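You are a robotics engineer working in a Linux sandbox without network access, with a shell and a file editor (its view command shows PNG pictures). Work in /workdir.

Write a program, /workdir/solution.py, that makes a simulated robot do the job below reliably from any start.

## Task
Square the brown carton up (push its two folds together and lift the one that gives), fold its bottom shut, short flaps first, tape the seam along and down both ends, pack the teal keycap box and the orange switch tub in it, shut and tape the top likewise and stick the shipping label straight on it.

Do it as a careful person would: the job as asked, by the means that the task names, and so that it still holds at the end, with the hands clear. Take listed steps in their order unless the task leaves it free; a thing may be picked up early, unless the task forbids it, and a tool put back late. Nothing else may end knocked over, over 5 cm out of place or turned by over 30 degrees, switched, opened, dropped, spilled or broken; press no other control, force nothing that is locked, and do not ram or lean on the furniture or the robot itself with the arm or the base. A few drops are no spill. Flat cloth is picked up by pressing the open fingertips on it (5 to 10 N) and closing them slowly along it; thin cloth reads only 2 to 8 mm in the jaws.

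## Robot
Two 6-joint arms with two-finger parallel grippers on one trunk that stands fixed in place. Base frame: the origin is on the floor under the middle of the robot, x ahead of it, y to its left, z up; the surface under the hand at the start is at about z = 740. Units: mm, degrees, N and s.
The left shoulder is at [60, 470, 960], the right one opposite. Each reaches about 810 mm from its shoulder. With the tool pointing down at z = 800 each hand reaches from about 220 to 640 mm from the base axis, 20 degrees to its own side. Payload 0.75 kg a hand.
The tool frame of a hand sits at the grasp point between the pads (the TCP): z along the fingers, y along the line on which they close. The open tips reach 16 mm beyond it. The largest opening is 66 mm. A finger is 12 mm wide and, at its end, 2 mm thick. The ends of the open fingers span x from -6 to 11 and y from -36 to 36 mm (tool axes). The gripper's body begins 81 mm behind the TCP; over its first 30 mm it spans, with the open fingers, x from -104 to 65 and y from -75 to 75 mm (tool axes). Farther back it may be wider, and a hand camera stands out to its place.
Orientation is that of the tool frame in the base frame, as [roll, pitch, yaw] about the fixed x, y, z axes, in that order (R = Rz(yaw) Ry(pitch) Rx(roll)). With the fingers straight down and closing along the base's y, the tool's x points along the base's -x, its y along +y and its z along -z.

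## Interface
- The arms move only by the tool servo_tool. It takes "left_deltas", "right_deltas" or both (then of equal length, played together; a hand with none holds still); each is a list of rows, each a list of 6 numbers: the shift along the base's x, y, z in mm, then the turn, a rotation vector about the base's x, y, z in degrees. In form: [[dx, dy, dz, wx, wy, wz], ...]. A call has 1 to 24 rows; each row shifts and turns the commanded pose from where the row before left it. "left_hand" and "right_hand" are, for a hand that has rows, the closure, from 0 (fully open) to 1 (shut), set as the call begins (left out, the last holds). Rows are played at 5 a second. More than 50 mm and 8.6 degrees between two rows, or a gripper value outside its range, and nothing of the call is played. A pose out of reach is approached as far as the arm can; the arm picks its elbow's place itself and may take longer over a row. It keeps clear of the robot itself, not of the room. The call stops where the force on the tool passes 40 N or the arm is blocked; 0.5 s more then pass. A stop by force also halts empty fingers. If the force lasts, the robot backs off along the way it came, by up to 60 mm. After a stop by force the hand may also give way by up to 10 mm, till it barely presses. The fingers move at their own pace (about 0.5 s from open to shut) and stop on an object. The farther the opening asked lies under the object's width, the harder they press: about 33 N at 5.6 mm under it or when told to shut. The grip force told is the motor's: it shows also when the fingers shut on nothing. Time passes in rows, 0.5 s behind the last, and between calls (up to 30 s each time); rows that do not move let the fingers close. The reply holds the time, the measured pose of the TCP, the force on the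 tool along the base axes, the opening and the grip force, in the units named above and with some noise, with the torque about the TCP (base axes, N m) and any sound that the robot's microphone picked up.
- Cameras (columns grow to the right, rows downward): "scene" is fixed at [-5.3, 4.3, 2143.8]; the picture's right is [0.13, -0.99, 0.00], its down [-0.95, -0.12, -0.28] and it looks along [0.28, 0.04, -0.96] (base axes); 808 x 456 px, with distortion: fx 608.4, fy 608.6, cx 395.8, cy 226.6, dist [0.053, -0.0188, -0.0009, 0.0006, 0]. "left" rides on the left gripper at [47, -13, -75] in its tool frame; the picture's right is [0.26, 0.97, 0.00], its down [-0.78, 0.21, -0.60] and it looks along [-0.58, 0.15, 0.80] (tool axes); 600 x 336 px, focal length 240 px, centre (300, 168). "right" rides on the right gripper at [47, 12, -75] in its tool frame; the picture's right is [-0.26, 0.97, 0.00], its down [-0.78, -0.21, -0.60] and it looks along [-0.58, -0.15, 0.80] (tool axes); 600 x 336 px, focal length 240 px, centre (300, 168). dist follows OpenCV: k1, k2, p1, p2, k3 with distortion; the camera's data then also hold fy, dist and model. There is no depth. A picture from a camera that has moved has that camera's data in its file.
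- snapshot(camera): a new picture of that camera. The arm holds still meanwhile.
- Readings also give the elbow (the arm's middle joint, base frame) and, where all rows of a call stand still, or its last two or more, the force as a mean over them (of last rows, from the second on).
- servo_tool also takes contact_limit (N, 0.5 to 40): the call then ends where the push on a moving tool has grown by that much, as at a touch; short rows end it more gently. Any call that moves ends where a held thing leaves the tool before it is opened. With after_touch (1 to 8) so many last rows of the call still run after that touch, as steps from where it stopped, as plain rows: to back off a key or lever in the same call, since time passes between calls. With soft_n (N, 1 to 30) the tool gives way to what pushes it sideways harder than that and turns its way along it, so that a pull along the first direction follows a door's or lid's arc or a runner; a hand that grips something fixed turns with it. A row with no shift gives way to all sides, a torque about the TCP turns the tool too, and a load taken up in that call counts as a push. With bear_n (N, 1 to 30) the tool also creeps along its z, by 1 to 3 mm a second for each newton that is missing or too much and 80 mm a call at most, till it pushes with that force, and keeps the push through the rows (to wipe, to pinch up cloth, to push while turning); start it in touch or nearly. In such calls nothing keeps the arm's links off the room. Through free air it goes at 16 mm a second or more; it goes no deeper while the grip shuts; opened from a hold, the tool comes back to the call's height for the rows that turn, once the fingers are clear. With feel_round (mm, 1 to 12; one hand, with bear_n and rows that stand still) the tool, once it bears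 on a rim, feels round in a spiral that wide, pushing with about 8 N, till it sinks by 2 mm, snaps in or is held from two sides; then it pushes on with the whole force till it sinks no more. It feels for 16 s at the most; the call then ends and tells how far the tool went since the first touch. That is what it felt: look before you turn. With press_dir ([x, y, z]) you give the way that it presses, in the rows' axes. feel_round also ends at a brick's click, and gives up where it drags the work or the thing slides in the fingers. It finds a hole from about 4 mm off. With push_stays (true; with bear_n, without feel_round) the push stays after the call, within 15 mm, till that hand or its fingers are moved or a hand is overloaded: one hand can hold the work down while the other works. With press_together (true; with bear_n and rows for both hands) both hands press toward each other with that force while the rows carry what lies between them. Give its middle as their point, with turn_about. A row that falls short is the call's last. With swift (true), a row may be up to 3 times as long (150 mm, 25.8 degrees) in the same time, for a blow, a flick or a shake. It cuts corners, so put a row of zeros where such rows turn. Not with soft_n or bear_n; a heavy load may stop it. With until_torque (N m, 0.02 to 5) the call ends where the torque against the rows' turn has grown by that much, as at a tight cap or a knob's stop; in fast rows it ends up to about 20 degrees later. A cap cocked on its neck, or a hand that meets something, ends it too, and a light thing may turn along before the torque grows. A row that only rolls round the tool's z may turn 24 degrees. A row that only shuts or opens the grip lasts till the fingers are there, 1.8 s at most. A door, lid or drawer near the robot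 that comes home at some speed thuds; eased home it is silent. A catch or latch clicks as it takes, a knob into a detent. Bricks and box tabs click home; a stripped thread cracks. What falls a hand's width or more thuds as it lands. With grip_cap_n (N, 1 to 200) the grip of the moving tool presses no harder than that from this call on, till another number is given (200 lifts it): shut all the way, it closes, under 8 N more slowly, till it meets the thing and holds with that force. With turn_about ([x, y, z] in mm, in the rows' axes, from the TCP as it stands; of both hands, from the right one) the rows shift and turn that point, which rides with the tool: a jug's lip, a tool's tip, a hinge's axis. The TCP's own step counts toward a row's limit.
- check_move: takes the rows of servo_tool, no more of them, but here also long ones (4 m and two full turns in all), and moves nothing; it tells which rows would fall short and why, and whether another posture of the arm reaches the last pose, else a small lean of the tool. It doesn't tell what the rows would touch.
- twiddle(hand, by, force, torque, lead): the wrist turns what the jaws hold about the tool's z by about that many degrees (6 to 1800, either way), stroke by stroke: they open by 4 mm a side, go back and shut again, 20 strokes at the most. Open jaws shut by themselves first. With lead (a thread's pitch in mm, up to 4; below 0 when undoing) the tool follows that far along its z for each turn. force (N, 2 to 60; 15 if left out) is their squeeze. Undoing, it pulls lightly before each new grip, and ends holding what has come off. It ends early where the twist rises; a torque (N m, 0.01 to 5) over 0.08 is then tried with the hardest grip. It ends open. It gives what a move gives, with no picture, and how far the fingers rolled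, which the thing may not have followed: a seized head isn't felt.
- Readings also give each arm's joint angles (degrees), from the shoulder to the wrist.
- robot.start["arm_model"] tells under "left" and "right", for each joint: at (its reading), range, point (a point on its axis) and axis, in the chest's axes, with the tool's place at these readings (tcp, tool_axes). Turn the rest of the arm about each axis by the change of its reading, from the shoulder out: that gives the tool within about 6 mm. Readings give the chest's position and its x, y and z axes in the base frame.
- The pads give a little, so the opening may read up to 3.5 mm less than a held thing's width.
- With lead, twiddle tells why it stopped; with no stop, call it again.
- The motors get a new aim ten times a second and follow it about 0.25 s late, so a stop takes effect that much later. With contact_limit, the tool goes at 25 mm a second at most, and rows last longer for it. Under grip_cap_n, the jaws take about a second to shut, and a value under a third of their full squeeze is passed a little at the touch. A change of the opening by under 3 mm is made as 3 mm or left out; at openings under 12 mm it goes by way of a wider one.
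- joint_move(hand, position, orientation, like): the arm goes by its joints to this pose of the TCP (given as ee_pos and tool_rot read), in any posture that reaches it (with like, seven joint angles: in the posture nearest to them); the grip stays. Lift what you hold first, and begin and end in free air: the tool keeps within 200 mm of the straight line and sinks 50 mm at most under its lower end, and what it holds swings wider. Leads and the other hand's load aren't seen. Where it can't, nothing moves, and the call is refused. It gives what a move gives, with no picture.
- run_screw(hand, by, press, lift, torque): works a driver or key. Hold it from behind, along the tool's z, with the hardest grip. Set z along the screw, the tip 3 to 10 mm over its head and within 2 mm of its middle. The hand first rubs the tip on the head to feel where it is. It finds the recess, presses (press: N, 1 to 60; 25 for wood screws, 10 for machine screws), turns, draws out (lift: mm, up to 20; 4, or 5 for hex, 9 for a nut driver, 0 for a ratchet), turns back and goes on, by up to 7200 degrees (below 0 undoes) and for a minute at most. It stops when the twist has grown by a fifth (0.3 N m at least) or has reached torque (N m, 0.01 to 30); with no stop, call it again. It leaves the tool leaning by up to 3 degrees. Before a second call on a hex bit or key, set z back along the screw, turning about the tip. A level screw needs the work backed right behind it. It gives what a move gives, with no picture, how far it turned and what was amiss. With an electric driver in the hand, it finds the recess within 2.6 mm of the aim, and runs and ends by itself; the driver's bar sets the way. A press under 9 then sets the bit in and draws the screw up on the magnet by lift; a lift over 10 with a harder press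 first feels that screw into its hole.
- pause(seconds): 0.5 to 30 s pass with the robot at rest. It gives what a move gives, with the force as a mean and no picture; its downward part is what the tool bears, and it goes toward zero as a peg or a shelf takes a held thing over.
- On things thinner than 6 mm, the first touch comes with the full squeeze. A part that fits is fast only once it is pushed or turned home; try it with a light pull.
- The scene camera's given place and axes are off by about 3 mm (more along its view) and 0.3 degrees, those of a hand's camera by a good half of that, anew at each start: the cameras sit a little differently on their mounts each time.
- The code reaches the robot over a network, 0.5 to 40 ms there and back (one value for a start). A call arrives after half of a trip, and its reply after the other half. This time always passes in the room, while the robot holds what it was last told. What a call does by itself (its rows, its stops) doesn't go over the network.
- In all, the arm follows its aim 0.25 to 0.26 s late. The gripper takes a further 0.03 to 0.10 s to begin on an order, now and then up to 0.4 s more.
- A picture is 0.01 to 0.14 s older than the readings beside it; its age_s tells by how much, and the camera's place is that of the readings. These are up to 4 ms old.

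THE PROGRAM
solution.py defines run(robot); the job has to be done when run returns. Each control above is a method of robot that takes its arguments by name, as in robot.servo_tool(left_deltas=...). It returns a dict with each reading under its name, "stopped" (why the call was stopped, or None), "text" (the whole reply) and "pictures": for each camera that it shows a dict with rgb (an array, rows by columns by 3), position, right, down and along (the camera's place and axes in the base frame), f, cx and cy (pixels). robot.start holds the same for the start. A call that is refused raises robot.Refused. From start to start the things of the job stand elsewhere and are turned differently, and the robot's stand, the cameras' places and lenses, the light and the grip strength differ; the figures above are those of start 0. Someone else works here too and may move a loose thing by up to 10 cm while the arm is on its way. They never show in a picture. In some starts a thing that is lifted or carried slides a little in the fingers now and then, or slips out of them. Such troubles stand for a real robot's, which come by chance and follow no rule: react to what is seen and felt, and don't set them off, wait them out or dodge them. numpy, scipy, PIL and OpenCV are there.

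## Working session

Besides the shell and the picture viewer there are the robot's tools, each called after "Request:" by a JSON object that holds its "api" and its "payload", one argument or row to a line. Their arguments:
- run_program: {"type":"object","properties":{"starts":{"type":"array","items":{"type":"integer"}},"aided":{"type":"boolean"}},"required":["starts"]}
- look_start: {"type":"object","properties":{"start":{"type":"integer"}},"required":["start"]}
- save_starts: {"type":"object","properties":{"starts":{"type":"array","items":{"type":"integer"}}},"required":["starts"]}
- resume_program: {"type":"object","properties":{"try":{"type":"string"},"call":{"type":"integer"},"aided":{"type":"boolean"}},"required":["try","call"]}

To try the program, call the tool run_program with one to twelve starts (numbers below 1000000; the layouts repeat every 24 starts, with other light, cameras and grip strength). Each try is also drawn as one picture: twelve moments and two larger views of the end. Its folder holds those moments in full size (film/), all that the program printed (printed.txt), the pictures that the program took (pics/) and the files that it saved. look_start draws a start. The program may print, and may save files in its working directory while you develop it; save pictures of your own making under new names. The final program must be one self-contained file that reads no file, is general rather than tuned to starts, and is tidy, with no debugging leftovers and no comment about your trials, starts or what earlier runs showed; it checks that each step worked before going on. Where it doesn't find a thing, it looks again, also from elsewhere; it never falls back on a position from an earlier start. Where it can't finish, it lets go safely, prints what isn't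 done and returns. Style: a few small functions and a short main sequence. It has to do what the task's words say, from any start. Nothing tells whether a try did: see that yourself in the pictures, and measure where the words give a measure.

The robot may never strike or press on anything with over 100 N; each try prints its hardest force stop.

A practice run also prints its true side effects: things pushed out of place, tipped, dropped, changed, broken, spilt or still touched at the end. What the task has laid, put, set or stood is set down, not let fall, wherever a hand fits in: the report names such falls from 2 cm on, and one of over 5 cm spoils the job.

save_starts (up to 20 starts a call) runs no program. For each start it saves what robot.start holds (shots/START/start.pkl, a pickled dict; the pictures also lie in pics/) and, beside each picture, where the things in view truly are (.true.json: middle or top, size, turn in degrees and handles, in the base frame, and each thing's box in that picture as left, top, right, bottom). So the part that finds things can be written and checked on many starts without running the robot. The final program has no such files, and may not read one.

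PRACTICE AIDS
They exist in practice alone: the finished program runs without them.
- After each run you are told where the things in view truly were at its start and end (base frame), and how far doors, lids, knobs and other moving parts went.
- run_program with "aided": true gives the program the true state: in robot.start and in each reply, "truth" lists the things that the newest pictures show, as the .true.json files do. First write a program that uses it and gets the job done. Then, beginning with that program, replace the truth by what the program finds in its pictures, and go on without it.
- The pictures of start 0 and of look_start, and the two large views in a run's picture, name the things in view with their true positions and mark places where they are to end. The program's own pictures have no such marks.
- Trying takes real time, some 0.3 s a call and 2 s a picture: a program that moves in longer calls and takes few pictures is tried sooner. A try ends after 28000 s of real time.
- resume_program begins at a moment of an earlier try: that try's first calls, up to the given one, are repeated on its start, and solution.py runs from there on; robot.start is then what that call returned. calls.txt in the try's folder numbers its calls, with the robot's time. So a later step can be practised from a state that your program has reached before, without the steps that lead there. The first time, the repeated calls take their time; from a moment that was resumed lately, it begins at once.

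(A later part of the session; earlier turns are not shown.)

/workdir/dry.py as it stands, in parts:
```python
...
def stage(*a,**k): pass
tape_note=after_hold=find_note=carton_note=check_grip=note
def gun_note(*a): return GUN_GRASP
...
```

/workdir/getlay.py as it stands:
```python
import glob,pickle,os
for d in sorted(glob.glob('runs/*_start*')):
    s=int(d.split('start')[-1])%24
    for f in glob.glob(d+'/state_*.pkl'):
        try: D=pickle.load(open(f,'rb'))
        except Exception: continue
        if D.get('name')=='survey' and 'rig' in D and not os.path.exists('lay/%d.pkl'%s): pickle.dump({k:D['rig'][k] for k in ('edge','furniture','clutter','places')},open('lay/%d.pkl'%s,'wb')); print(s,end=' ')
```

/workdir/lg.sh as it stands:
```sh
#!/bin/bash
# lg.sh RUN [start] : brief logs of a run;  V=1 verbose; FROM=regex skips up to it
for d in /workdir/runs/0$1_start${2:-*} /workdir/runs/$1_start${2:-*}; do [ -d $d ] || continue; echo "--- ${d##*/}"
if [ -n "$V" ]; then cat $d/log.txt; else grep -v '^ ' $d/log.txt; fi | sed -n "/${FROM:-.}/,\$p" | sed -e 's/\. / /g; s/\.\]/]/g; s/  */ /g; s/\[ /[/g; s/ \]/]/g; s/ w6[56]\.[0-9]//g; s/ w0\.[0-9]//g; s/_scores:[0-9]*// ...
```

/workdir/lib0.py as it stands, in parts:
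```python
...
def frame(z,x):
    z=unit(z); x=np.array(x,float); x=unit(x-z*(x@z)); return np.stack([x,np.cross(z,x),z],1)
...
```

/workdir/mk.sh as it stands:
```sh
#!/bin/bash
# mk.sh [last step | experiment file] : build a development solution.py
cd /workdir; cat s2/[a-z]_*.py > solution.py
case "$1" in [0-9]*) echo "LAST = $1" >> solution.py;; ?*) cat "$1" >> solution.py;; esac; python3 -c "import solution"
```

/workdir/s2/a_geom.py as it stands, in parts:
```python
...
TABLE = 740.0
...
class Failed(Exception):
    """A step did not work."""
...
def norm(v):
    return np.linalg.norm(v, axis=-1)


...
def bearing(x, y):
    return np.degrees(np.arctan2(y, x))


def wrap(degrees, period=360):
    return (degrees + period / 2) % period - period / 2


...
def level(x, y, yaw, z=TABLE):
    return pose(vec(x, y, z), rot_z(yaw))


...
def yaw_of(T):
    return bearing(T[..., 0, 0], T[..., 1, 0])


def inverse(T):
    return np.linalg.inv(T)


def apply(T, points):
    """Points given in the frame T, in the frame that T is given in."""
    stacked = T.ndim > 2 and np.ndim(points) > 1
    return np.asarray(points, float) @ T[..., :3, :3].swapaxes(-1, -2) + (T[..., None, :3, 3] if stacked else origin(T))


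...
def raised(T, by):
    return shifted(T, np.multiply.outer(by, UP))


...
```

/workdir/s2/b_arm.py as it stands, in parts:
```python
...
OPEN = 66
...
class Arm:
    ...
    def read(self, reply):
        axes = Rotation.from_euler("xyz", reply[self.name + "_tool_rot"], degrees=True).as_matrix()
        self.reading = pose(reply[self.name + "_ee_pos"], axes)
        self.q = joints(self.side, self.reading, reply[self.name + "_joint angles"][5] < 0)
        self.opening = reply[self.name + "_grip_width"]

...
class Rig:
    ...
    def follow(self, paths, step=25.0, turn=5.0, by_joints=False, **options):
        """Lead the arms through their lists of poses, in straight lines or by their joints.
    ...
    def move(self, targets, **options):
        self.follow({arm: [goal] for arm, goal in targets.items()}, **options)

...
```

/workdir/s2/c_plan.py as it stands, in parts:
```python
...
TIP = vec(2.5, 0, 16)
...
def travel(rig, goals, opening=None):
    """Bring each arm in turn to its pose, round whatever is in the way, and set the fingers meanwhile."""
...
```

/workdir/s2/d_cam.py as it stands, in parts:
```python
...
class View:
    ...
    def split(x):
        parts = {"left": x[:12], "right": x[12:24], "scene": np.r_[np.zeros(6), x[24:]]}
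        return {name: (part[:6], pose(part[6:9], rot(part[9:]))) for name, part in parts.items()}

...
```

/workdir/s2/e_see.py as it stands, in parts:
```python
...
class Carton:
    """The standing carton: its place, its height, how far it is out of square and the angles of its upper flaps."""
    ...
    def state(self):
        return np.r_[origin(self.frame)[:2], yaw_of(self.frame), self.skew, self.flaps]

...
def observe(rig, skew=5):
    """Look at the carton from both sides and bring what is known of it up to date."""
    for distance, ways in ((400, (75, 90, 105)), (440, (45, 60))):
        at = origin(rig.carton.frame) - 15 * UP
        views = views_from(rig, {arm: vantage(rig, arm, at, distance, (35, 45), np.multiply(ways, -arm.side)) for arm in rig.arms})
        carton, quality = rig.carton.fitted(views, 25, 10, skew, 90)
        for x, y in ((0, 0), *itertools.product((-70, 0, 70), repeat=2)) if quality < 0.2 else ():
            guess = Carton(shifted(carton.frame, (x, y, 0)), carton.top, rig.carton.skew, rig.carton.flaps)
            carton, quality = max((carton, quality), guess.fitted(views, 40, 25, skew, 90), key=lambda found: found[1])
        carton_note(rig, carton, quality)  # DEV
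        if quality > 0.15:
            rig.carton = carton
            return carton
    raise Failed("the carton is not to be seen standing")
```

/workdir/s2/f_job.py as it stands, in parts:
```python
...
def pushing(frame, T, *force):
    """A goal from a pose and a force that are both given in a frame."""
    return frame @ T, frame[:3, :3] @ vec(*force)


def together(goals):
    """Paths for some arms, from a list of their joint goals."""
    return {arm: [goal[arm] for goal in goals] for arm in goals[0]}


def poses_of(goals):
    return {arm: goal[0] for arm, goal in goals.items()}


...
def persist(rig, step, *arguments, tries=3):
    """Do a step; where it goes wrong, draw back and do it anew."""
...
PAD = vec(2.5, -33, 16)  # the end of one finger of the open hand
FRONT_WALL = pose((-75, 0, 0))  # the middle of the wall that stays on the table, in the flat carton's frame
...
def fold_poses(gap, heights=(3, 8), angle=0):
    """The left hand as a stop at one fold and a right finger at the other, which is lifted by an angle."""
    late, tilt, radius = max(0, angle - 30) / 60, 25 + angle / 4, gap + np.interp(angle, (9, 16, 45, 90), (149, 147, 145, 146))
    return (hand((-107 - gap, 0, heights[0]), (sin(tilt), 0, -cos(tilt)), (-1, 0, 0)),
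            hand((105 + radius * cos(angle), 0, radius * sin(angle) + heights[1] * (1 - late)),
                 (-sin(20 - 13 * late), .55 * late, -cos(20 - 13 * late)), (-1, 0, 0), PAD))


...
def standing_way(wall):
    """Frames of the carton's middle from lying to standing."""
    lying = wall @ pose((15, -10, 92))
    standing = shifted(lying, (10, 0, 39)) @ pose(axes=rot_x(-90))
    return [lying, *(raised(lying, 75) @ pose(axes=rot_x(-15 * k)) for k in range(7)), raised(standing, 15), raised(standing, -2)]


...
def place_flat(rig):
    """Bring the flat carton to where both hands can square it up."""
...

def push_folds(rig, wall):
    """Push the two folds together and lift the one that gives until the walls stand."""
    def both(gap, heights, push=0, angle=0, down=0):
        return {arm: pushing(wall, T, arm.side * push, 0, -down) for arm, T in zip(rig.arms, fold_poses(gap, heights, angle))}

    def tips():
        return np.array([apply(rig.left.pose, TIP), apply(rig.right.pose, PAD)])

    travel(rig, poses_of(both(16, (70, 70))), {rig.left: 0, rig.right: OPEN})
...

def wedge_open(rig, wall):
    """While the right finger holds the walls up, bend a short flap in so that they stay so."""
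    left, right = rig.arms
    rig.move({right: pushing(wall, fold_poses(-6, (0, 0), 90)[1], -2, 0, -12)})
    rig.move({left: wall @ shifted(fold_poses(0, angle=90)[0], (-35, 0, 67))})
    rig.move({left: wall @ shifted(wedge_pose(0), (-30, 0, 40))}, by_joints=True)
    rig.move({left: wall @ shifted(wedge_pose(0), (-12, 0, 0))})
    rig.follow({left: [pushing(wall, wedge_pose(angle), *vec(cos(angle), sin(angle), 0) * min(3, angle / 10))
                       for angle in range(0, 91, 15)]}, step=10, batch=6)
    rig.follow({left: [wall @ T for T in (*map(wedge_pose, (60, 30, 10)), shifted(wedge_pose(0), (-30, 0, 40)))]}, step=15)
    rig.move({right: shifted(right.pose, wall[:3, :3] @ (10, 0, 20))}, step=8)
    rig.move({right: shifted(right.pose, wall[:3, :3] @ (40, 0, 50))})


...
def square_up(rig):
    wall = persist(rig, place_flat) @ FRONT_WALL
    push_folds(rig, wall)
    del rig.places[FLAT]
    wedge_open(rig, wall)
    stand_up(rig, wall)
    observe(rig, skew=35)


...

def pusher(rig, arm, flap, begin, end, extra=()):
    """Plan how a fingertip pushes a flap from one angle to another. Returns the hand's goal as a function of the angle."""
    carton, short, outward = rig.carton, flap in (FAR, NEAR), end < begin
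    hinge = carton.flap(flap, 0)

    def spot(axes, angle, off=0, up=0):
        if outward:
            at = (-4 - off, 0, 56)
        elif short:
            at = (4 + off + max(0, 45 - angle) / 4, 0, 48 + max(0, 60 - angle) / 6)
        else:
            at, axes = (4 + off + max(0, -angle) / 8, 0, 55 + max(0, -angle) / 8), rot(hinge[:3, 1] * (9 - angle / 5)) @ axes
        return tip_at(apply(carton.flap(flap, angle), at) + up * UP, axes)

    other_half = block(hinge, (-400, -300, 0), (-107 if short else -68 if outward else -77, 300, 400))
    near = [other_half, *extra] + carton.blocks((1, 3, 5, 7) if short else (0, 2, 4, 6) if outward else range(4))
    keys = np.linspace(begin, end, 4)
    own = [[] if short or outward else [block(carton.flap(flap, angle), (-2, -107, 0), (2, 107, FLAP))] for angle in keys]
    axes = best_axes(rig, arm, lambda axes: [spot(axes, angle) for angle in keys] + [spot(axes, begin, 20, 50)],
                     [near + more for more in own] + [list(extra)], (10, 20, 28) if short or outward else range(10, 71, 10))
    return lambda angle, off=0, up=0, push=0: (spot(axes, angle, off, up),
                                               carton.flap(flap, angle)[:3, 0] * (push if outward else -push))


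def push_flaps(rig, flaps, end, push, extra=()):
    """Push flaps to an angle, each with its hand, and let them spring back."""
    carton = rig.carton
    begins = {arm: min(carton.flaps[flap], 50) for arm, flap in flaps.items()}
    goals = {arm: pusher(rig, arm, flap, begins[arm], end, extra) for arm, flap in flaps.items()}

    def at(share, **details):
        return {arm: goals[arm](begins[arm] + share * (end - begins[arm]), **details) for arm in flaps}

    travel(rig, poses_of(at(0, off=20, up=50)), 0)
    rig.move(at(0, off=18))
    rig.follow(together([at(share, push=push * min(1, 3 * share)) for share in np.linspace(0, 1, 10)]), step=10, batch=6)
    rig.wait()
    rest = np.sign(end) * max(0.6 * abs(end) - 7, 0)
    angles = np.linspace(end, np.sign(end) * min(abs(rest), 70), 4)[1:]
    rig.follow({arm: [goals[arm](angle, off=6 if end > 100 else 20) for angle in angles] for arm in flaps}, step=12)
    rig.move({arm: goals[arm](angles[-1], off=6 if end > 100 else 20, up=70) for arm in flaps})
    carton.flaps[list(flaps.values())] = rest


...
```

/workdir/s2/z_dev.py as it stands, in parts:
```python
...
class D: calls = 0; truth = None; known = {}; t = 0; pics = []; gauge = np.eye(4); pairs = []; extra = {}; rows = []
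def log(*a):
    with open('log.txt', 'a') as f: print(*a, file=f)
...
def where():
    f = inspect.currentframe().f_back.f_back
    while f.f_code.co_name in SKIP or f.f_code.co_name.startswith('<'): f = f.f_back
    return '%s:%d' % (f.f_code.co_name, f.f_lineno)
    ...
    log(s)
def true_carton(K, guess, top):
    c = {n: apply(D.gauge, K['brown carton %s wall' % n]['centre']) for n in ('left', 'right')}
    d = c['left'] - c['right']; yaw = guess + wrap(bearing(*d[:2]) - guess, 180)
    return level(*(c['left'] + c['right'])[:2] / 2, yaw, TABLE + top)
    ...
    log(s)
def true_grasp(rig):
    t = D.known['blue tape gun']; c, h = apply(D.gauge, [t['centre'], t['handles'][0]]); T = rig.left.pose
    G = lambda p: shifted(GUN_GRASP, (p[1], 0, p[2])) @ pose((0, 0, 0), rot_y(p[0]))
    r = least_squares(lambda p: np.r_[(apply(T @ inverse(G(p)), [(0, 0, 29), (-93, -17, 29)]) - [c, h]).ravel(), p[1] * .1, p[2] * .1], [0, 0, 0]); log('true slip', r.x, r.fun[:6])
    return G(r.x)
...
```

```bash
cd /workdir; cat > ed.py <<'E'
# ed(file, old, new): replace exactly once in s2/
def ed(f, old, new):
    p='/workdir/s2/'+f; s=open(p).read()
    assert s.count(old)==1, (s.count(old), old[:80])
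    open(p,'w').write(s.replace(old,new))
def between(f, a, b, new):
    p='/workdir/s2/'+f; s=open(p).read()
    i=s.index(a); j=s.index(b,i+1) if b else len(s)
    open(p,'w').write(s[:i]+new+s[j:])
E
python3 - <<'E'
from ed import *
between('f_job.py','def push_folds','def wedge_open','''def push_folds(rig):
    """Push the two folds together and lift the one that gives until the walls stand. Returns the lower wall's frame."""
    wall = place_flat(rig) @ FRONT_WALL

    def both(gap, heights, push=0, angle=0, down=0):
        return {arm: pushing(wall, T, arm.side * push, 0, -down) for arm, T in zip(rig.arms, fold_poses(gap, heights, angle))}

    def tips():
        return np.array([apply(rig.left.pose, TIP), apply(rig.right.pose, PAD)])

    def span():
        return norm(np.subtract(*tips()))

    travel(rig, poses_of(both(16, (70, 70))), {rig.left: 0, rig.right: OPEN})
    rig.move(both(16, (10, 10)))
    rig.move(both(16, (-3, -3), down=2), step=5)
    wanted = tips()[:, 2] + (3, 8)
    heights = wanted - TABLE
    for _ in range(8):
        rig.move(both(14, heights + 10))
        for goals in (both(6, heights), both(0, heights, 3), both(0, heights, 21)):
            rig.move(goals, step=4)
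            miss = wanted - tips()[:, 2]
            log('fold miss', miss, 'span', round(span(), 1))  # DEV
            if span() < 345:
                raise Failed("the fingers slid over the folds")
            if np.abs(miss).max() > 2.2:
                heights = heights + miss
                break
        else:
            before = span()
            rig.move(both(0, heights, 21, 9), step=5, batch=1)
            rig.follow(together([both(0, heights, 17, 16), both(0, heights, 10, 28)]), step=10, batch=1)
            log('gain', round(before - span(), 1))  # DEV
            if 5 < before - span() < 25:
                rig.follow(together([both(0, heights, push, angle) for push, angle in ((5, 45), (3, 60), (2, 75), (2, 90))]), step=8)
                return wall
            rig.move(both(0, heights, 5), step=10)
        rig.move(both(14, heights + 2), step=6)
    raise Failed("no fold of the flat carton gives")


''')
ed('f_job.py','''    wall = persist(rig, place_flat) @ FRONT_WALL
    push_folds(rig, wall)
''','''    wall = persist(rig, push_folds, tries=4)
''')
ed('f_job.py','*(raised(lying, 75) @','*(raised(lying, 105) @')
ed('f_job.py','''[spot(axes, angle) for angle in keys] + [spot(axes, begin, 20, 50)],''','''[spot(axes, angle) for angle in keys] + [spot(axes, begin, 20, 50), spot(axes, sprung(end), 20, 50)],''')
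ed('f_job.py','''def pusher(''','''def sprung(angle):
    """The angle to which a flap springs back from an angle that it was creased to."""
    return np.sign(angle) * np.clip(0.6 * abs(angle) - 7, 0, 70)


def pusher(''')
ed('f_job.py','''    rest = np.sign(end) * max(0.6 * abs(end) - 7, 0)
    angles = np.linspace(end, np.sign(end) * min(abs(rest), 70), 4)[1:]
    rig.follow({arm: [goals[arm](angle, off=6 if end > 100 else 20) for angle in angles] for arm in flaps}, step=12)
    rig.move({arm: goals[arm](angles[-1], off=6 if end > 100 else 20, up=70) for arm in flaps})
    carton.flaps[list(flaps.values())] = rest
''','''    rig.follow({arm: [goals[arm](angle, off=6 if end > 100 else 20) for angle in np.linspace(end, sprung(end), 4)[1:]]
                for arm in flaps}, step=12)
    rig.move({arm: goals[arm](sprung(end), off=20, up=50) for arm in flaps})
    carton.flaps[list(flaps.values())] = sprung(end)
''')
ed('e_see.py','''        carton_note(rig, carton, quality)  # DEV
''','''        carton, quality = carton_note(rig, carton, quality)  # DEV
''')
between('z_dev.py','def true_carton','def true_grasp','''def true_state(K, guess, gauge):
    """x, y, yaw, skew, flaps of the standing carton; None if it does not stand"""
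    c = {}
    for n, t in K.items():
        w = n.split()
        if n == 'brown carton':
            if abs(t['tilt'] - 90) > 12 or abs(t['foot_top_z'][1] - t['foot_top_z'][0] - 95) > 20: return None
            c['front'] = t['centre']
        elif n.endswith('wall'): c[w[2]] = t['centre']
        elif n.endswith('flap'): c.setdefault(w[2], t['pivot'])
    if len(c) < 3: return None
    c = {n: apply(gauge, p)[:2] for n, p in c.items()}
    for a, b, e, f in (('left', 'right', 'front', 'back'), ('right', 'left', 'front', 'back'), ('front', 'back', 'left', 'right'), ('back', 'front', 'left', 'right')):
        if a not in c: c[a] = c[e] + c[f] - c[b]
    yaw = guess + wrap(bearing(*(c['left'] - c['right'])) - guess, 180); mid = sum(c.values()) / 4
    skew = -wrap(bearing(*(c['front'] - c['back'])) - yaw - 90, 180); frame = level(*mid, yaw); flaps = np.full(4, np.nan)
    for n, t in K.items():
        if n.endswith('flap') and t['pivot'][2] > 825:
            p = apply(inverse(frame), apply(gauge, t['pivot'])); flaps[round(bearing(p[0] / 107, p[1] / 77) / 90) % 4] = t['now']
    return np.r_[mid, yaw, skew, flaps]
TRUTH = True
def carton_note(rig, c, quality):
    s = 'carton #%d P%d q%.2f %s' % (D.calls, len(D.pics) - 3, quality, np.int32(np.rint(c.state())))
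    t = true_state({t['name']: t for p in D.pics[-3:] for t in p['truth'] or []}, yaw_of(rig.carton.frame), D.gauge)
    D.pics[-1]['fit'] = c.state(), quality, t
    log(s, '' if t is None else 'true %s' % np.round(t))
    if t is None or not TRUTH: return c, quality
    t = np.where(np.isnan(t), c.state(), t)
    return Carton(level(*t[:3]), c.top, t[3], t[4:]), 1
''')
s=open('dry.py').read().replace("tape_note=after_hold=find_note=carton_note=check_grip=note","tape_note=after_hold=find_note=check_grip=note\ndef carton_note(rig,c,q): return c,q")
open('dry.py','w').write(s)
E
python3 dry.py 2 8 17 2>&1 | cut -c1-220; ./mk.sh 4
```

```text
start 2 edge 294.0
    site squaring_scores:1199 [399.  70.] -100 margins [16, 18, 11, 11] score -2 here -1021
    slide clearance 23.0 14 20 [ 519  265 -173] [ 459  190 -165] [ 399  115 -124]
    site squaring_scores:1199 [399.  70.] -100 margins [16, 18, 11, 11] score -2 here -1020
    slide clearance 23.0 10 14 [ 474  205 -173] [ 414  130 -132]
    site squaring_scores:1199 [399.  70.] -100 margins [16, 18, 11, 11] score -2 here -2
    site taping_scores:1536 [394.  20.] 27 margins [14, 10, 20, 17, 2, 20] score 0 here -1009
    site taping_scores:1536 [394.  20.] 27 margins [14, 10, 20, 17, 2, 20] score 0 here 0
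    site turning_site:1686 [394.  10.] 0 margins [14, 14] score 0 here -3
    site taping_scores:1536 [394.  20.] 27 margins [14, 10, 20, 17, 2, 20] score 0 here -1003
    site taping_scores:1536 [394.  20.] 27 margins [14, 10, 20, 17, 2, 20] score 0 here 0
    plan pusher:1387 l -9
    calls 389 cpu 11 
start 8 edge 250.0
    site squaring_scores:1199 [370.  85.] -100 margins [16, 13, 11, 11] score -1 here -1031
    slide clearance 8.0 17 31 [475 175  14] [400 130  -3] [415 115 -47] [370  85 -91]
    site squaring_scores:1199 [370.  85.] -100 margins [16, 13, 11, 11] score -1 here -1026
    slide clearance 8.0 14 26 [430 130  -3] [415 115 -29] [370 100 -73]
    site squaring_scores:1199 [370.  85.] -100 margins [16, 13, 11, 11] score -1 here -105
    slide clearance 13.0 10 14 [400 115 -20] [385 115 -64]
    site squaring_scores:1199 [370.  85.] -100 margins [16, 13, 11, 11] score -1 here -6
    slide clearance 45.0 2 1 [370  85 -91]
    site squaring_scores:1199 [370.  85.] -100 margins [16, 13, 11, 11] score -1 here -1
    site taping_scores:1536 [386.   5.] 27 margins [11, 12, 20, 17, 1, 20] score 0 here -1009
    site taping_scores:1536 [386.   5.] 27 margins [11, 12, 20, 17, 1, 20] score 0 here 0
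    site turning_site:1686 [390.  10.] 0 margins [14, 14] score 0 here -3
    site taping_scores:1536 [386.   5.] 27 margins [11, 12, 20, 17, 1, 20] score 0 here -1003
    site taping_scores:1536 [386.   5.] 27 margins [11, 12, 20, 17, 1, 20] score 0 here 0
    plan pusher:1387 l -1
    calls 410 cpu 12 
start 17 edge 250.0
    site squaring_scores:1199 [370.  85.] -100 margins [16, 13, 11, 11] score -1 here -1011
    slide clearance 15.0 17 21 [ 490  325 -115] [ 415  250 -115] [ 400  175 -107] [ 370  100 -100]
    site squaring_scores:1199 [370.  85.] -100 margins [16, 13, 11, 11] score -1 here -1005
    slide clearance 34.0 10 11 [ 415  220 -115] [ 370  145 -100]
    site squaring_scores:1199 [370.  85.] -100 margins [16, 13, 11, 11] score -1 here -1
    site taping_scores:1536 [386.   5.] 27 margins [11, 12, 20, 17, 1, 20] score 0 here -1009
    site taping_scores:1536 [386.   5.] 27 margins [11, 12, 20, 17, 1, 20] score 0 here 0
    site turning_site:1686 [390.  30.] 0 margins [14, 4] score -1 here -13
    site taping_scores:1536 [386.   5.] 27 margins [11, 12, 20, 17, 1, 20] score 0 here -1003
    site taping_scores:1536 [386.   5.] 27 margins [11, 12, 20, 17, 1, 20] score 0 here 0
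    plan pusher:1387 l -1
    plan take_label:1762 r -4
    calls 405 cpu 9 
```

```bash
cd /workdir; ./mk.sh
```

```text
(no output)
```

Request:
{"api": "run_program", "payload": {
  "starts": [0,1,3,4,5,6],
  "aided": true
}}

```text
start 0: the program ran to its end; ended at 1052 s after 675 calls; force stops 0; side effects: parcel back top is still touched; parcel front top is still touched; parcel gun is still touched; picture: runs/069_start0/film.png
truly, at the start (base frame, mm): teal keycap box middle [318.0, -242.0, 756.0], turned 125.0 degrees; brown carton inside top [330.0, 211.0, 818.0], turned -69.0 degrees; orange switch tub middle [425.0, -81.0, 771.0], turned -147.0 degrees; shipping label middle [541.0, -128.0, 815.0], turned -92.0 degrees; brown carton left wall middle [357.0, 254.0, 748.0], turned to 2.0 degrees (shut 90.0, open 0.0); brown carton back bottom flap middle [342.0, 56.0, 751.0], turned to 0.0 degrees (shut 90.0, open 0.0); brown carton left bottom flap middle [282.0, 225.0, 748.0], turned to 0.0 degrees (shut 90.0, open 0.0); brown carton left top flap middle [431.0, 282.0, 748.0], turned to 0.0 degrees (shut 90.0, open 0.0); brown carton front bottom flap middle [289.0, 196.0, 742.0], turned to 0.0 degrees (shut 90.0, open 0.0); brown carton front top flap middle [446.0, 255.0, 742.0], turned to 0.0 degrees (shut 90.0, open 0.0); brown carton back wall middle [420.0, 85.0, 751.0], turned to 178.0 degrees (shut 90.0, open 0.0); brown carton back top flap middle [499.0, 115.0, 751.0], turned to 0.0 degrees (shut 90.0, open 0.0); label feeder middle [574.0, -129.0, 777.0], turned -92.0 degrees; blue tape gun middle [443.0, 502.0, 769.0], turned 17.0 degrees; carton leaflet middle [741.0, 226.0, 873.0], turned -94.0 degrees
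truly, at the end (base frame, mm): brown carton middle [363.0, 78.0, 788.0], turned 9.0 degrees; shipping label middle [541.0, -128.0, 815.0], turned -92.0 degrees; brown carton right top flap middle [444.0, 12.0, 830.0], turned to 89.7 degrees (shut 90.0, open 0.0); blue tape gun middle [170.0, -51.0, 1033.0], turned -73.0 degrees; brown carton back top flap middle [382.0, -36.0, 834.0], turned to 89.3 degrees (shut 90.0, open 0.0); brown carton front top flap middle [369.0, 40.0, 834.0], turned to 89.0 degrees (shut 90.0, open 0.0); brown carton right bottom flap middle [444.0, 12.0, 746.0], turned to 89.7 degrees (shut 90.0, open 0.0); brown carton back wall middle [388.0, -74.0, 787.0], turned to 90.7 degrees (shut 90.0, open 0.0); brown carton left top flap middle [308.0, -8.0, 830.0], turned to 89.6 degrees (shut 90.0, open 0.0); brown carton left wall middle [270.0, -14.0, 788.0], turned to 89.3 degrees (shut 90.0, open 0.0); label feeder middle [574.0, -129.0, 777.0], turned -92.0 degrees; carton leaflet middle [741.0, 226.0, 873.0], turned -94.0 degrees
truly, parts that move: brown carton left wall turns from 90 (shut) to 0 (open) degrees: 2 at the start, 2 to 107.3 on the way, 89.3 at the end; brown carton back bottom flap turns from 90 (shut) to 0 (open) degrees: 0 at the start, -10.7 to 90.3 on the way, 89.8 at the end; brown carton left bottom flap turns from 90 (shut) to 0 (open) degrees: 0 at the start, 0 to 130.8 on the way, 89.7 at the end; brown carton left top flap turns from 90 (shut) to 0 (open) degrees: 0 at the start, 0 to 130 on the way, 89.6 at the end; brown carton front bottom flap turns from 90 (shut) to 0 (open) degrees: 0 at the start, -6.2 to 90.3 on the way, 89.8 at the end; brown carton front top flap turns from 90 (shut) to 0 (open) degrees: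 0 at the start, -74.8 to 89 on the way, 89 at the end; brown carton back wall turns from 90 (shut) to 0 (open) degrees: 178 at the start, 72.7 to 178 on the way, 90.7 at the end; brown carton back top flap turns from 90 (shut) to 0 (open) degrees: 0 at the start, -75.9 to 89.3 on the way, 89.3 at the end

start 1: the program ran to its end; ended at 1149 s after 717 calls; force stops 0; side effects: none; picture: runs/069_start1/film.png
truly, at the start (base frame, mm): teal keycap box middle [372.0, -166.0, 756.0], turned 71.0 degrees; brown carton inside top [343.0, 175.0, 818.0], turned -52.0 degrees; orange switch tub middle [308.0, -17.0, 771.0], turned 157.0 degrees; shipping label middle [561.0, -129.0, 815.0], turned -72.0 degrees; brown carton back bottom flap middle [400.0, 30.0, 751.0], turned to 0.0 degrees (shut 90.0, open 0.0); brown carton left bottom flap middle [293.0, 174.0, 748.0], turned to 0.0 degrees (shut 90.0, open 0.0); brown carton front bottom flap middle [308.0, 148.0, 742.0], turned to 0.0 degrees (shut 90.0, open 0.0); brown carton left wall middle [356.0, 223.0, 748.0], turned to 2.0 degrees (shut 90.0, open 0.0); brown carton back wall middle [466.0, 82.0, 751.0], turned to 178.0 degrees (shut 90.0, open 0.0); brown carton left top flap middle [419.0, 273.0, 748.0], turned to 0.0 degrees (shut 90.0, open 0.0); label feeder middle [592.0, -118.0, 777.0], turned -72.0 degrees; brown carton front top flap middle [440.0, 251.0, 742.0], turned to 0.0 degrees (shut 90.0, open 0.0); brown carton back top flap middle [533.0, 133.0, 751.0], turned to -0.1 degrees (shut 90.0, open 0.0)
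truly, at the end (base frame, mm): brown carton middle [333.0, 116.0, 787.0], turned 20.0 degrees; shipping label middle [355.0, 40.0, 835.0], turned -73.0 degrees; sticker roll middle [316.0, -500.0, 752.0], turned 90.0 degrees; blue tape gun middle [415.0, 524.0, 769.0], turned 13.0 degrees; teal t-shirt middle [500.0, -755.0, 742.0], its own corners (two of the hem, then the upper outer ends) [[231.0, -586.0, 742.0], [250.0, -950.0, 743.0], [641.0, -1022.0, 743.0], [612.0, -474.0, 743.0]], the middle of its top edge [724.0, -743.0, 742.0], 100% lying open; brown carton front top flap middle [346.0, 80.0, 833.0], turned to 90.2 degrees (shut 90.0, open 0.0)
truly, parts that move: brown carton back bottom flap turns from 90 (shut) to 0 (open) degrees: 0 at the start, -4.6 to 90.3 on the way, 89.9 at the end; brown carton left bottom flap turns from 90 (shut) to 0 (open) degrees: 0 at the start, 0 to 131.6 on the way, 89.7 at the end; brown carton front bottom flap turns from 90 (shut) to 0 (open) degrees: 0 at the start, -9.5 to 90.3 on the way, 90 at the end; brown carton left wall turns from 90 (shut) to 0 (open) degrees: 2 at the start, 2 to 92 on the way, 89.2 at the end; brown carton back wall turns from 90 (shut) to 0 (open) degrees: 178 at the start, 88 to 178 on the way, 90.8 at the end; brown carton left top flap turns from 90 (shut) to 0 (open) degrees: 0 at the start, -0.4 to 130 on the way, 89.9 at the end; brown carton front top flap turns from 90 (shut) to 0 (open) degrees: 0 at the start, -74.8 to 90.3 on the way, 90.2 at the end; brown carton back top flap turns from 90 (shut) to 0 (open) degrees: -0.1 at the start, -77 to 90.3 on the way, 90.2 at the end

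start 3: the program ran to its end; ended at 278 s after 185 calls; force stops 1, the hardest at 40 N; side effects: parcel left bottom is still touched; parcel right bottom is still touched; picture: runs/069_start3/film.png
truly, at the start (base frame, mm): teal keycap box middle [319.0, -69.0, 756.0], turned -81.0 degrees; brown carton inside top [390.0, 281.0, 818.0], turned -114.0 degrees; orange switch tub middle [424.0, -154.0, 771.0], turned -77.0 degrees; shipping label middle [599.0, 20.0, 815.0], turned -110.0 degrees; brown carton left bottom flap middle [366.0, 325.0, 748.0], turned to 0.0 degrees (shut 90.0, open 0.0); brown carton left wall middle [439.0, 292.0, 748.0], turned to 2.0 degrees (shut 90.0, open 0.0); brown carton front bottom flap middle [350.0, 299.0, 742.0], turned to 0.0 degrees (shut 90.0, open 0.0); brown carton left top flap middle [512.0, 260.0, 748.0], turned to 0.0 degrees (shut 90.0, open 0.0); blue tape gun middle [448.0, 527.0, 769.0], turned 15.0 degrees; brown carton front top flap middle [503.0, 231.0, 742.0], turned to 0.0 degrees (shut 90.0, open 0.0); brown carton right wall middle [353.0, 100.0, 744.0], turned to 2.0 degrees (shut 90.0, open 0.0); brown carton back bottom flap middle [289.0, 162.0, 751.0], turned to 0.0 degrees (shut 90.0, open 0.0); brown carton back wall middle [366.0, 128.0, 751.0], turned to 178.0 degrees (shut 90.0, open 0.0); brown carton back top flap middle [442.0, 94.0, 751.0], turned to 0.0 degrees (shut 90.0, open 0.0); label feeder middle [630.0, 9.0, 777.0], turned -110.0 degrees
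truly, at the end (base frame, mm): brown carton middle [323.0, 163.0, 861.0], turned -88.0 degrees; teal keycap box middle [369.0, -340.0, 756.0], turned -91.0 degrees; brown carton inside top [400.0, 166.0, 900.0], turned -88.0 degrees; orange switch tub middle [510.0, -337.0, 771.0], turned -94.0 degrees; shipping label middle [599.0, 20.0, 815.0], turned -110.0 degrees; brown carton left bottom flap middle [393.0, 226.0, 916.0], turned to 68.7 degrees (shut 90.0, open 0.0); brown carton right bottom flap middle [407.0, 81.0, 920.0], turned to 62.3 degrees (shut 90.0, open 0.0); brown carton left wall middle [396.0, 261.0, 861.0], turned to 81.5 degrees (shut 90.0, open 0.0); brown carton right wall middle [403.0, 48.0, 861.0], turned to 81.5 degrees (shut 90.0, open 0.0); brown carton front bottom flap middle [313.0, 163.0, 944.0], turned to -17.5 degrees (shut 90.0, open 0.0); brown carton back bottom flap middle [485.0, 146.0, 943.0], turned to -12.2 degrees (shut 90.0, open 0.0); brown carton back wall middle [476.0, 146.0, 860.0], turned to 98.5 degrees (shut 90.0, open 0.0); brown carton right top flap middle [402.0, 47.0, 781.0], turned to -0.9 degrees (shut 90.0, open 0.0); brown carton back top flap middle [467.0, 146.0, 777.0], turned to 12.7 degrees (shut 90.0, open 0.0); label feeder middle [630.0, 9.0, 777.0], turned -110.0 degrees; blue tape gun middle [448.0, 527.0, 769.0], turned 15.0 degrees
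truly, parts that move: brown carton left bottom flap turns from 90 (shut) to 0 (open) degrees: 0 at the start, 0 to 68.7 on the way, 68.7 at the end; brown carton left wall turns from 90 (shut) to 0 (open) degrees: 2 at the start, 2 to 91.5 on the way, 81.5 at the end; brown carton front bottom flap turns from 90 (shut) to 0 (open) degrees: 0 at the start, -25.8 to 0.2 on the way, -17.5 at the end; brown carton left top flap turns from 90 (shut) to 0 (open) degrees: 0 at the start, 0 to 0 on the way, 0 at the end; brown carton front top flap turns from 90 (shut) to 0 (open) degrees: 0 at the start, -4.5 to 2.1 on the way, -2.5 at the end; brown carton right wall turns from 90 (shut) to 0 (open) degrees: 2 at the start, 2 to 91.5 on the way, 81.5 at the end; brown carton back bottom flap turns from 90 (shut) to 0 (open) degrees: 0 at the start, -14.1 to 0 on the way, -12.2 at the end; brown carton back wall turns from 90 (shut) to 0 (open) degrees: 178 at the start, 88.5 to 178 on the way, 98.5 at the end

start 4: the program ran to its end; ended at 394 s after 279 calls; force stops 0; side effects: parcel back top is still touched; picture: runs/069_start4/film.png
truly, at the start (base frame, mm): teal keycap box middle [411.0, -232.0, 756.0], turned -144.0 degrees; brown carton inside top [414.0, 258.0, 818.0], turned -54.0 degrees; orange switch tub middle [457.0, -50.0, 771.0], turned 177.0 degrees; shipping label middle [634.0, -122.0, 815.0], turned -101.0 degrees; brown carton left bottom flap middle [363.0, 259.0, 748.0], turned to 0.0 degrees (shut 90.0, open 0.0); brown carton left wall middle [428.0, 306.0, 748.0], turned to 2.0 degrees (shut 90.0, open 0.0); brown carton front bottom flap middle [378.0, 232.0, 742.0], turned to 0.0 degrees (shut 90.0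, open 0.0); brown carton left top flap middle [493.0, 353.0, 748.0], turned to 0.0 degrees (shut 90.0, open 0.0); brown carton front top flap middle [513.0, 331.0, 742.0], turned to 0.0 degrees (shut 90.0, open 0.0); brown carton back bottom flap middle [466.0, 111.0, 751.0], turned to 0.0 degrees (shut 90.0, open 0.0); brown carton back wall middle [534.0, 160.0, 751.0], turned to 178.0 degrees (shut 90.0, open 0.0); brown carton back top flap middle [602.0, 209.0, 751.0], turned to 0.0 degrees (shut 90.0, open 0.0); blue tape gun middle [504.0, 537.0, 769.0], turned 11.0 degrees
truly, at the end (base frame, mm): teal keycap box middle [418.0, -340.0, 756.0], turned 180.0 degrees; orange switch tub middle [581.0, -341.0, 771.0], turned 134.0 degrees; shipping label middle [634.0, -122.0, 815.0], turned -101.0 degrees; sticker roll middle [416.0, -500.0, 752.0], turned 90.0 degrees; blue tape gun middle [504.0, 537.0, 769.0], turned 11.0 degrees
truly, parts that move: brown carton left bottom flap turns from 90 (shut) to 0 (open) degrees: 0 at the start, 0 to 0.5 on the way, 0.3 at the end; brown carton left wall turns from 90 (shut) to 0 (open) degrees: 2 at the start, 2 to 2 on the way, 2 at the end; brown carton front bottom flap turns from 90 (shut) to 0 (open) degrees: 0 at the start, -0.1 to 0.1 on the way, 0 at the end; brown carton left top flap turns from 90 (shut) to 0 (open) degrees: 0 at the start, 0 to 0.4 on the way, 0.2 at the end; brown carton front top flap turns from 90 (shut) to 0 (open) degrees: 0 at the start, -0.1 to 0.2 on the way, 0.2 at the end; brown carton back bottom flap turns from 90 (shut) to 0 (open) degrees: 0 at the start, 0 to 0.6 on the way, 0.3 at the end; brown carton back wall turns from 90 (shut) to 0 (open) degrees: 178 at the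 start, 178 to 178 on the way, 178 at the end; brown carton back top flap turns from 90 (shut) to 0 (open) degrees: 0 at the start, 0 to 0.5 on the way, 0.1 at the end
push_folds: the fingers slid over the folds; trying again
push_folds: the flat carton is not to be seen; trying again
push_folds: the flat carton is not to be seen; trying again

start 5: the program ran to its end; ended at 260 s after 186 calls; force stops 0; side effects: parcel right is still touched; picture: runs/069_start5/film.png
truly, at the start (base frame, mm): teal keycap box middle [340.0, -69.0, 756.0], turned 139.0 degrees; brown carton inside top [442.0, 386.0, 818.0], turned -120.0 degrees; orange switch tub middle [363.0, 65.0, 771.0], turned 155.0 degrees; shipping label middle [546.0, 20.0, 815.0], turned -103.0 degrees; brown carton left bottom flap middle [422.0, 433.0, 748.0], turned to 0.0 degrees (shut 90.0, open 0.0); brown carton front bottom flap middle [404.0, 409.0, 742.0], turned to 0.0 degrees (shut 90.0, open 0.0); brown carton right wall middle [385.0, 211.0, 744.0], turned to 2.0 degrees (shut 90.0, open 0.0); brown carton left wall middle [491.0, 392.0, 748.0], turned to 2.0 degrees (shut 90.0, open 0.0); brown carton right top flap middle [454.0, 171.0, 744.0], turned to -0.0 degrees (shut 90.0, open 0.0); brown carton right bottom flap middle [316.0, 252.0, 744.0], turned to -0.0 degrees (shut 90.0, open 0.0); brown carton back bottom flap middle [328.0, 280.0, 751.0], turned to 0.0 degrees (shut 90.0, open 0.0); blue tape gun middle [438.0, 599.0, 769.0], turned 14.0 degrees; brown carton back wall middle [400.0, 237.0, 751.0], turned to 178.0 degrees (shut 90.0, open 0.0); brown carton back top flap middle [472.0, 195.0, 751.0], turned to 0.0 degrees (shut 90.0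, open 0.0); label feeder middle [578.0, 13.0, 777.0], turned -103.0 degrees; brown carton left top flap middle [560.0, 352.0, 748.0], turned to 0.0 degrees (shut 90.0, open 0.0)
truly, at the end (base frame, mm): orange switch tub middle [478.0, -345.0, 771.0], turned 108.0 degrees; shipping label middle [546.0, 20.0, 815.0], turned -103.0 degrees; brown carton left wall middle [395.0, 259.0, 818.0], turned to 93.7 degrees (shut 90.0, open 0.0); brown carton back wall middle [381.0, 158.0, 895.0], turned to 86.3 degrees (shut 90.0, open 0.0); brown carton left top flap middle [474.0, 248.0, 818.0], turned to 0.0 degrees (shut 90.0, open 0.0); brown carton right wall middle [366.0, 47.0, 819.0], turned to 93.7 degrees (shut 90.0, open 0.0); brown carton back bottom flap middle [298.0, 170.0, 895.0], turned to 0.0 degrees (shut 90.0, open 0.0); brown carton back top flap middle [464.0, 147.0, 895.0], turned to 0.5 degrees (shut 90.0, open 0.0); brown carton right bottom flap middle [286.0, 58.0, 818.0], turned to -0.0 degrees (shut 90.0, open 0.0); brown carton right top flap middle [445.0, 36.0, 818.0], turned to -0.0 degrees (shut 90.0, open 0.0); brown carton front bottom flap middle [297.0, 160.0, 742.0], turned to 0.0 degrees (shut 90.0, open 0.0); brown carton front top flap middle [463.0, 137.0, 742.0], turned to 0.1 degrees (shut 90.0, open 0.0); label feeder middle [578.0, 13.0, 777.0], turned -103.0 degrees; blue tape gun middle [438.0, 599.0, 769.0], turned 14.0 degrees; carton leaflet middle [757.0, 354.0, 873.0], turned -86.0 degrees
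truly, parts that move: brown carton left bottom flap turns from 90 (shut) to 0 (open) degrees: 0 at the start, 0 to 0.5 on the way, 0.4 at the end; brown carton front bottom flap turns from 90 (shut) to 0 (open) degrees: 0 at the start, -0.1 to 0.1 on the way, 0 at the end; brown carton right wall turns from 90 (shut) to 0 (open) degrees: 2 at the start, 2 to 97.7 on the way, 93.7 at the end; brown carton left wall turns from 90 (shut) to 0 (open) degrees: 2 at the start, 2 to 97.7 on the way, 93.7 at the end; brown carton right top flap turns from 90 (shut) to 0 (open) degrees: -0 at the start, -0.1 to -0 on the way, -0 at the end; brown carton right bottom flap turns from 90 (shut) to 0 (open) degrees: -0 at the start, -0 to -0 on the way, -0 at the end; brown carton back bottom flap turns from 90 (shut) to 0 (open) degrees: 0 at the start, 0 to 0 on the way, 0 at the end; brown carton back wall turns from 90 (shut) to 0 (open) degrees: 178 at the start, 82.3 to 178 on the way, 86.3 at the end
set_aside: a move was stopped: stopped in row 4 (right hand): the held thing left the tool; the commanded pose is now the measured one; trying again
push_folds: a move was stopped: out of reach; trying again

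start 6: the program ran to its end; ended at 527 s after 336 calls; force stops 0; side effects: parcel front bottom is still touched; parcel gun is still touched; picture: runs/069_start6/film.png
truly, at the start (base frame, mm): teal keycap box middle [399.0, -127.0, 756.0], turned -76.0 degrees; brown carton inside top [302.0, 359.0, 818.0], turned -73.0 degrees; orange switch tub middle [393.0, 6.0, 771.0], turned -75.0 degrees; shipping label middle [556.0, 65.0, 815.0], turned -102.0 degrees; brown carton right bottom flap middle [317.0, 175.0, 744.0], turned to -0.0 degrees (shut 90.0, open 0.0); brown carton back bottom flap middle [304.0, 203.0, 751.0], turned to 0.0 degrees (shut 90.0, open 0.0); brown carton back wall middle [384.0, 228.0, 751.0], turned to 178.0 degrees (shut 90.0, open 0.0); brown carton left top flap middle [407.0, 423.0, 748.0], turned to 0.0 degrees (shut 90.0, open 0.0); brown carton front top flap middle [419.0, 396.0, 742.0], turned to 0.0 degrees (shut 90.0, open 0.0); brown carton left wall middle [330.0, 399.0, 748.0], turned to 2.0 degrees (shut 90.0, open 0.0); label feeder middle [589.0, 58.0, 777.0], turned -102.0 degrees; brown carton back top flap middle [464.0, 253.0, 751.0], turned to 0.0 degrees (shut 90.0, open 0.0); blue tape gun middle [419.0, 613.0, 769.0], turned 11.0 degrees; brown carton left bottom flap middle [254.0, 376.0, 748.0], turned to 0.0 degrees (shut 90.0, open 0.0); brown carton front bottom flap middle [259.0, 346.0, 742.0], turned to 0.0 degrees (shut 90.0, open 0.0); carton leaflet middle [757.0, 372.0, 873.0], turned -94.0 degrees
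truly, at the end (base frame, mm): brown carton middle [277.0, 3.0, 861.0], turned -163.0 degrees; shipping label middle [557.0, 65.0, 815.0], turned -102.0 degrees; blue tape gun middle [225.0, -82.0, 1041.0], turned -23.0 degrees; brown carton left wall middle [400.0, -39.0, 861.0], turned to 88.5 degrees (shut 90.0, open 0.0); brown carton left bottom flap middle [363.0, -50.0, 903.0], turned to 90.2 degrees (shut 90.0, open 0.0); brown carton front bottom flap middle [286.0, -28.0, 928.0], turned to 57.5 degrees (shut 90.0, open 0.0); brown carton back bottom flap middle [308.0, -108.0, 907.0], turned to 90.4 degrees (shut 90.0, open 0.0); brown carton right bottom flap middle [233.0, -92.0, 903.0], turned to 90.1 degrees (shut 90.0, open 0.0); brown carton back wall middle [319.0, -145.0, 861.0], turned to 91.5 degrees (shut 90.0, open 0.0); label feeder middle [589.0, 58.0, 777.0], turned -102.0 degrees; brown carton right wall middle [196.0, -103.0, 861.0], turned to 88.5 degrees (shut 90.0, open 0.0); brown carton right top flap middle [196.0, -103.0, 781.0], turned to -0.0 degrees (shut 90.0, open 0.0)
truly, parts that move: brown carton right bottom flap turns from 90 (shut) to 0 (open) degrees: -0 at the start, -0.2 to 121.6 on the way, 90.1 at the end; brown carton back bottom flap turns from 90 (shut) to 0 (open) degrees: 0 at the start, -3.9 to 90.4 on the way, 90.4 at the end; brown carton back wall turns from 90 (shut) to 0 (open) degrees: 178 at the start, 88.6 to 178 on the way, 91.5 at the end; brown carton left top flap turns from 90 (shut) to 0 (open) degrees: 0 at the start, 0 to 0.5 on the way, 0.4 at the end; brown carton front top flap turns from 90 (shut) to 0 (open) degrees: 0 at the start, -5.5 to 2.9 on the way, 1.6 at the end; brown carton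 left wall turns from 90 (shut) to 0 (open) degrees: 2 at the start, 2 to 91.4 on the way, 88.5 at the end; brown carton back top flap turns from 90 (shut) to 0 (open) degrees: 0 at the start, 0 to 3.5 on the way, 1.6 at the end; brown carton left bottom flap turns from 90 (shut) to 0 (open) degrees: 0 at the start, 0 to 130.9 on the way, 90.2 at the end
```

View /workdir/runs/069_start1/film.png

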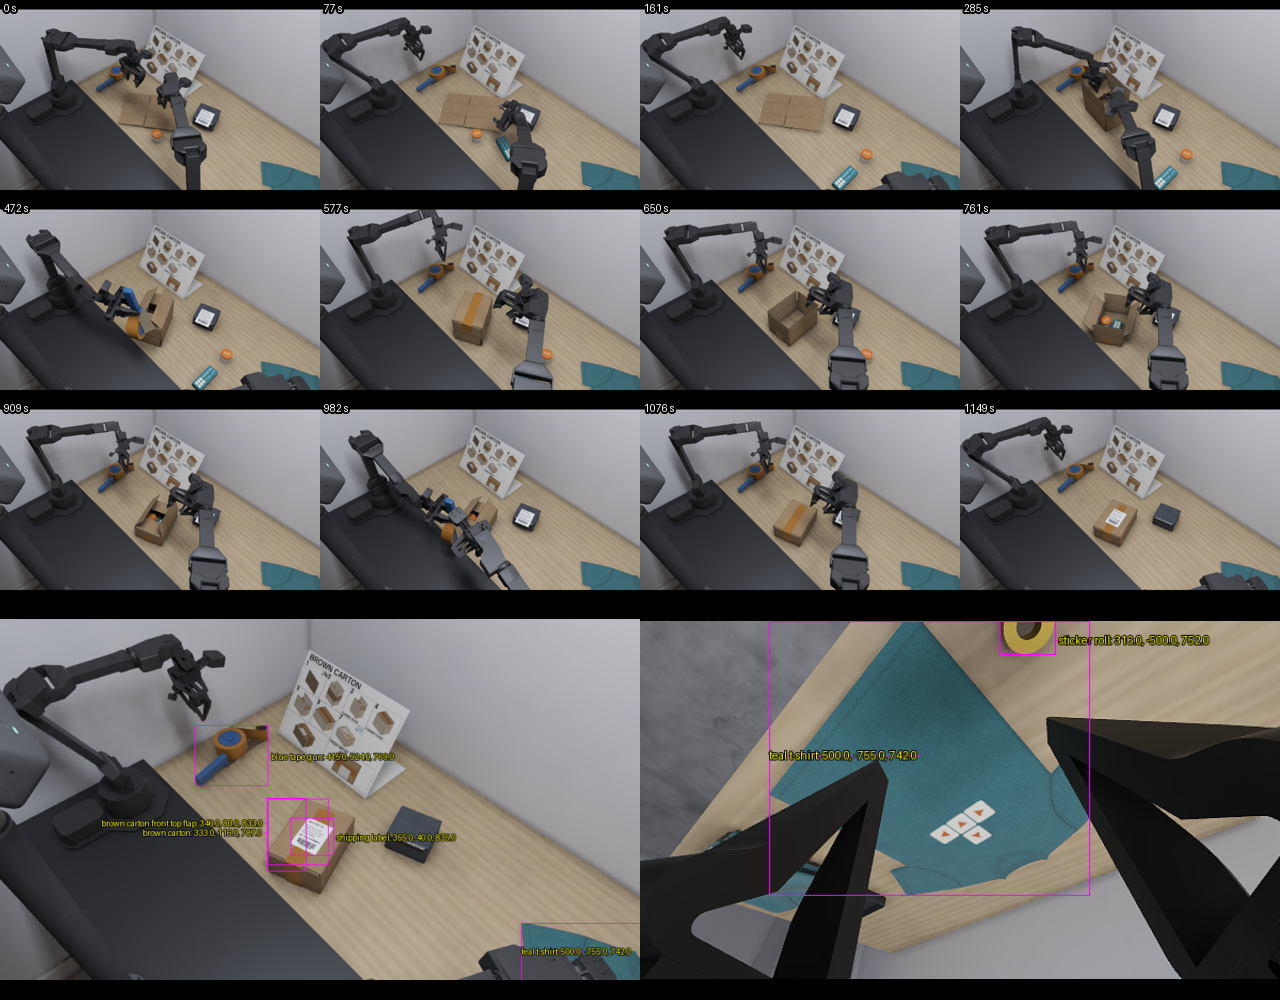

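```bash
cd /workdir; python3 getlay.py >/dev/null; FROM="== clear_table" W=150 ./lg.sh 69 1 | grep -v "^site\|^slide\|^find"; for s in 0 3 4 5 6; do FROM="== clear_table" W=170 ./lg.sh 69 $s | grep -v "^site\|^slide" | tail -9; done
```

```text
--- 069_start1
--- 069_start0
--- 069_start3
--- 069_start4
--- 069_start5
--- 069_start6
```

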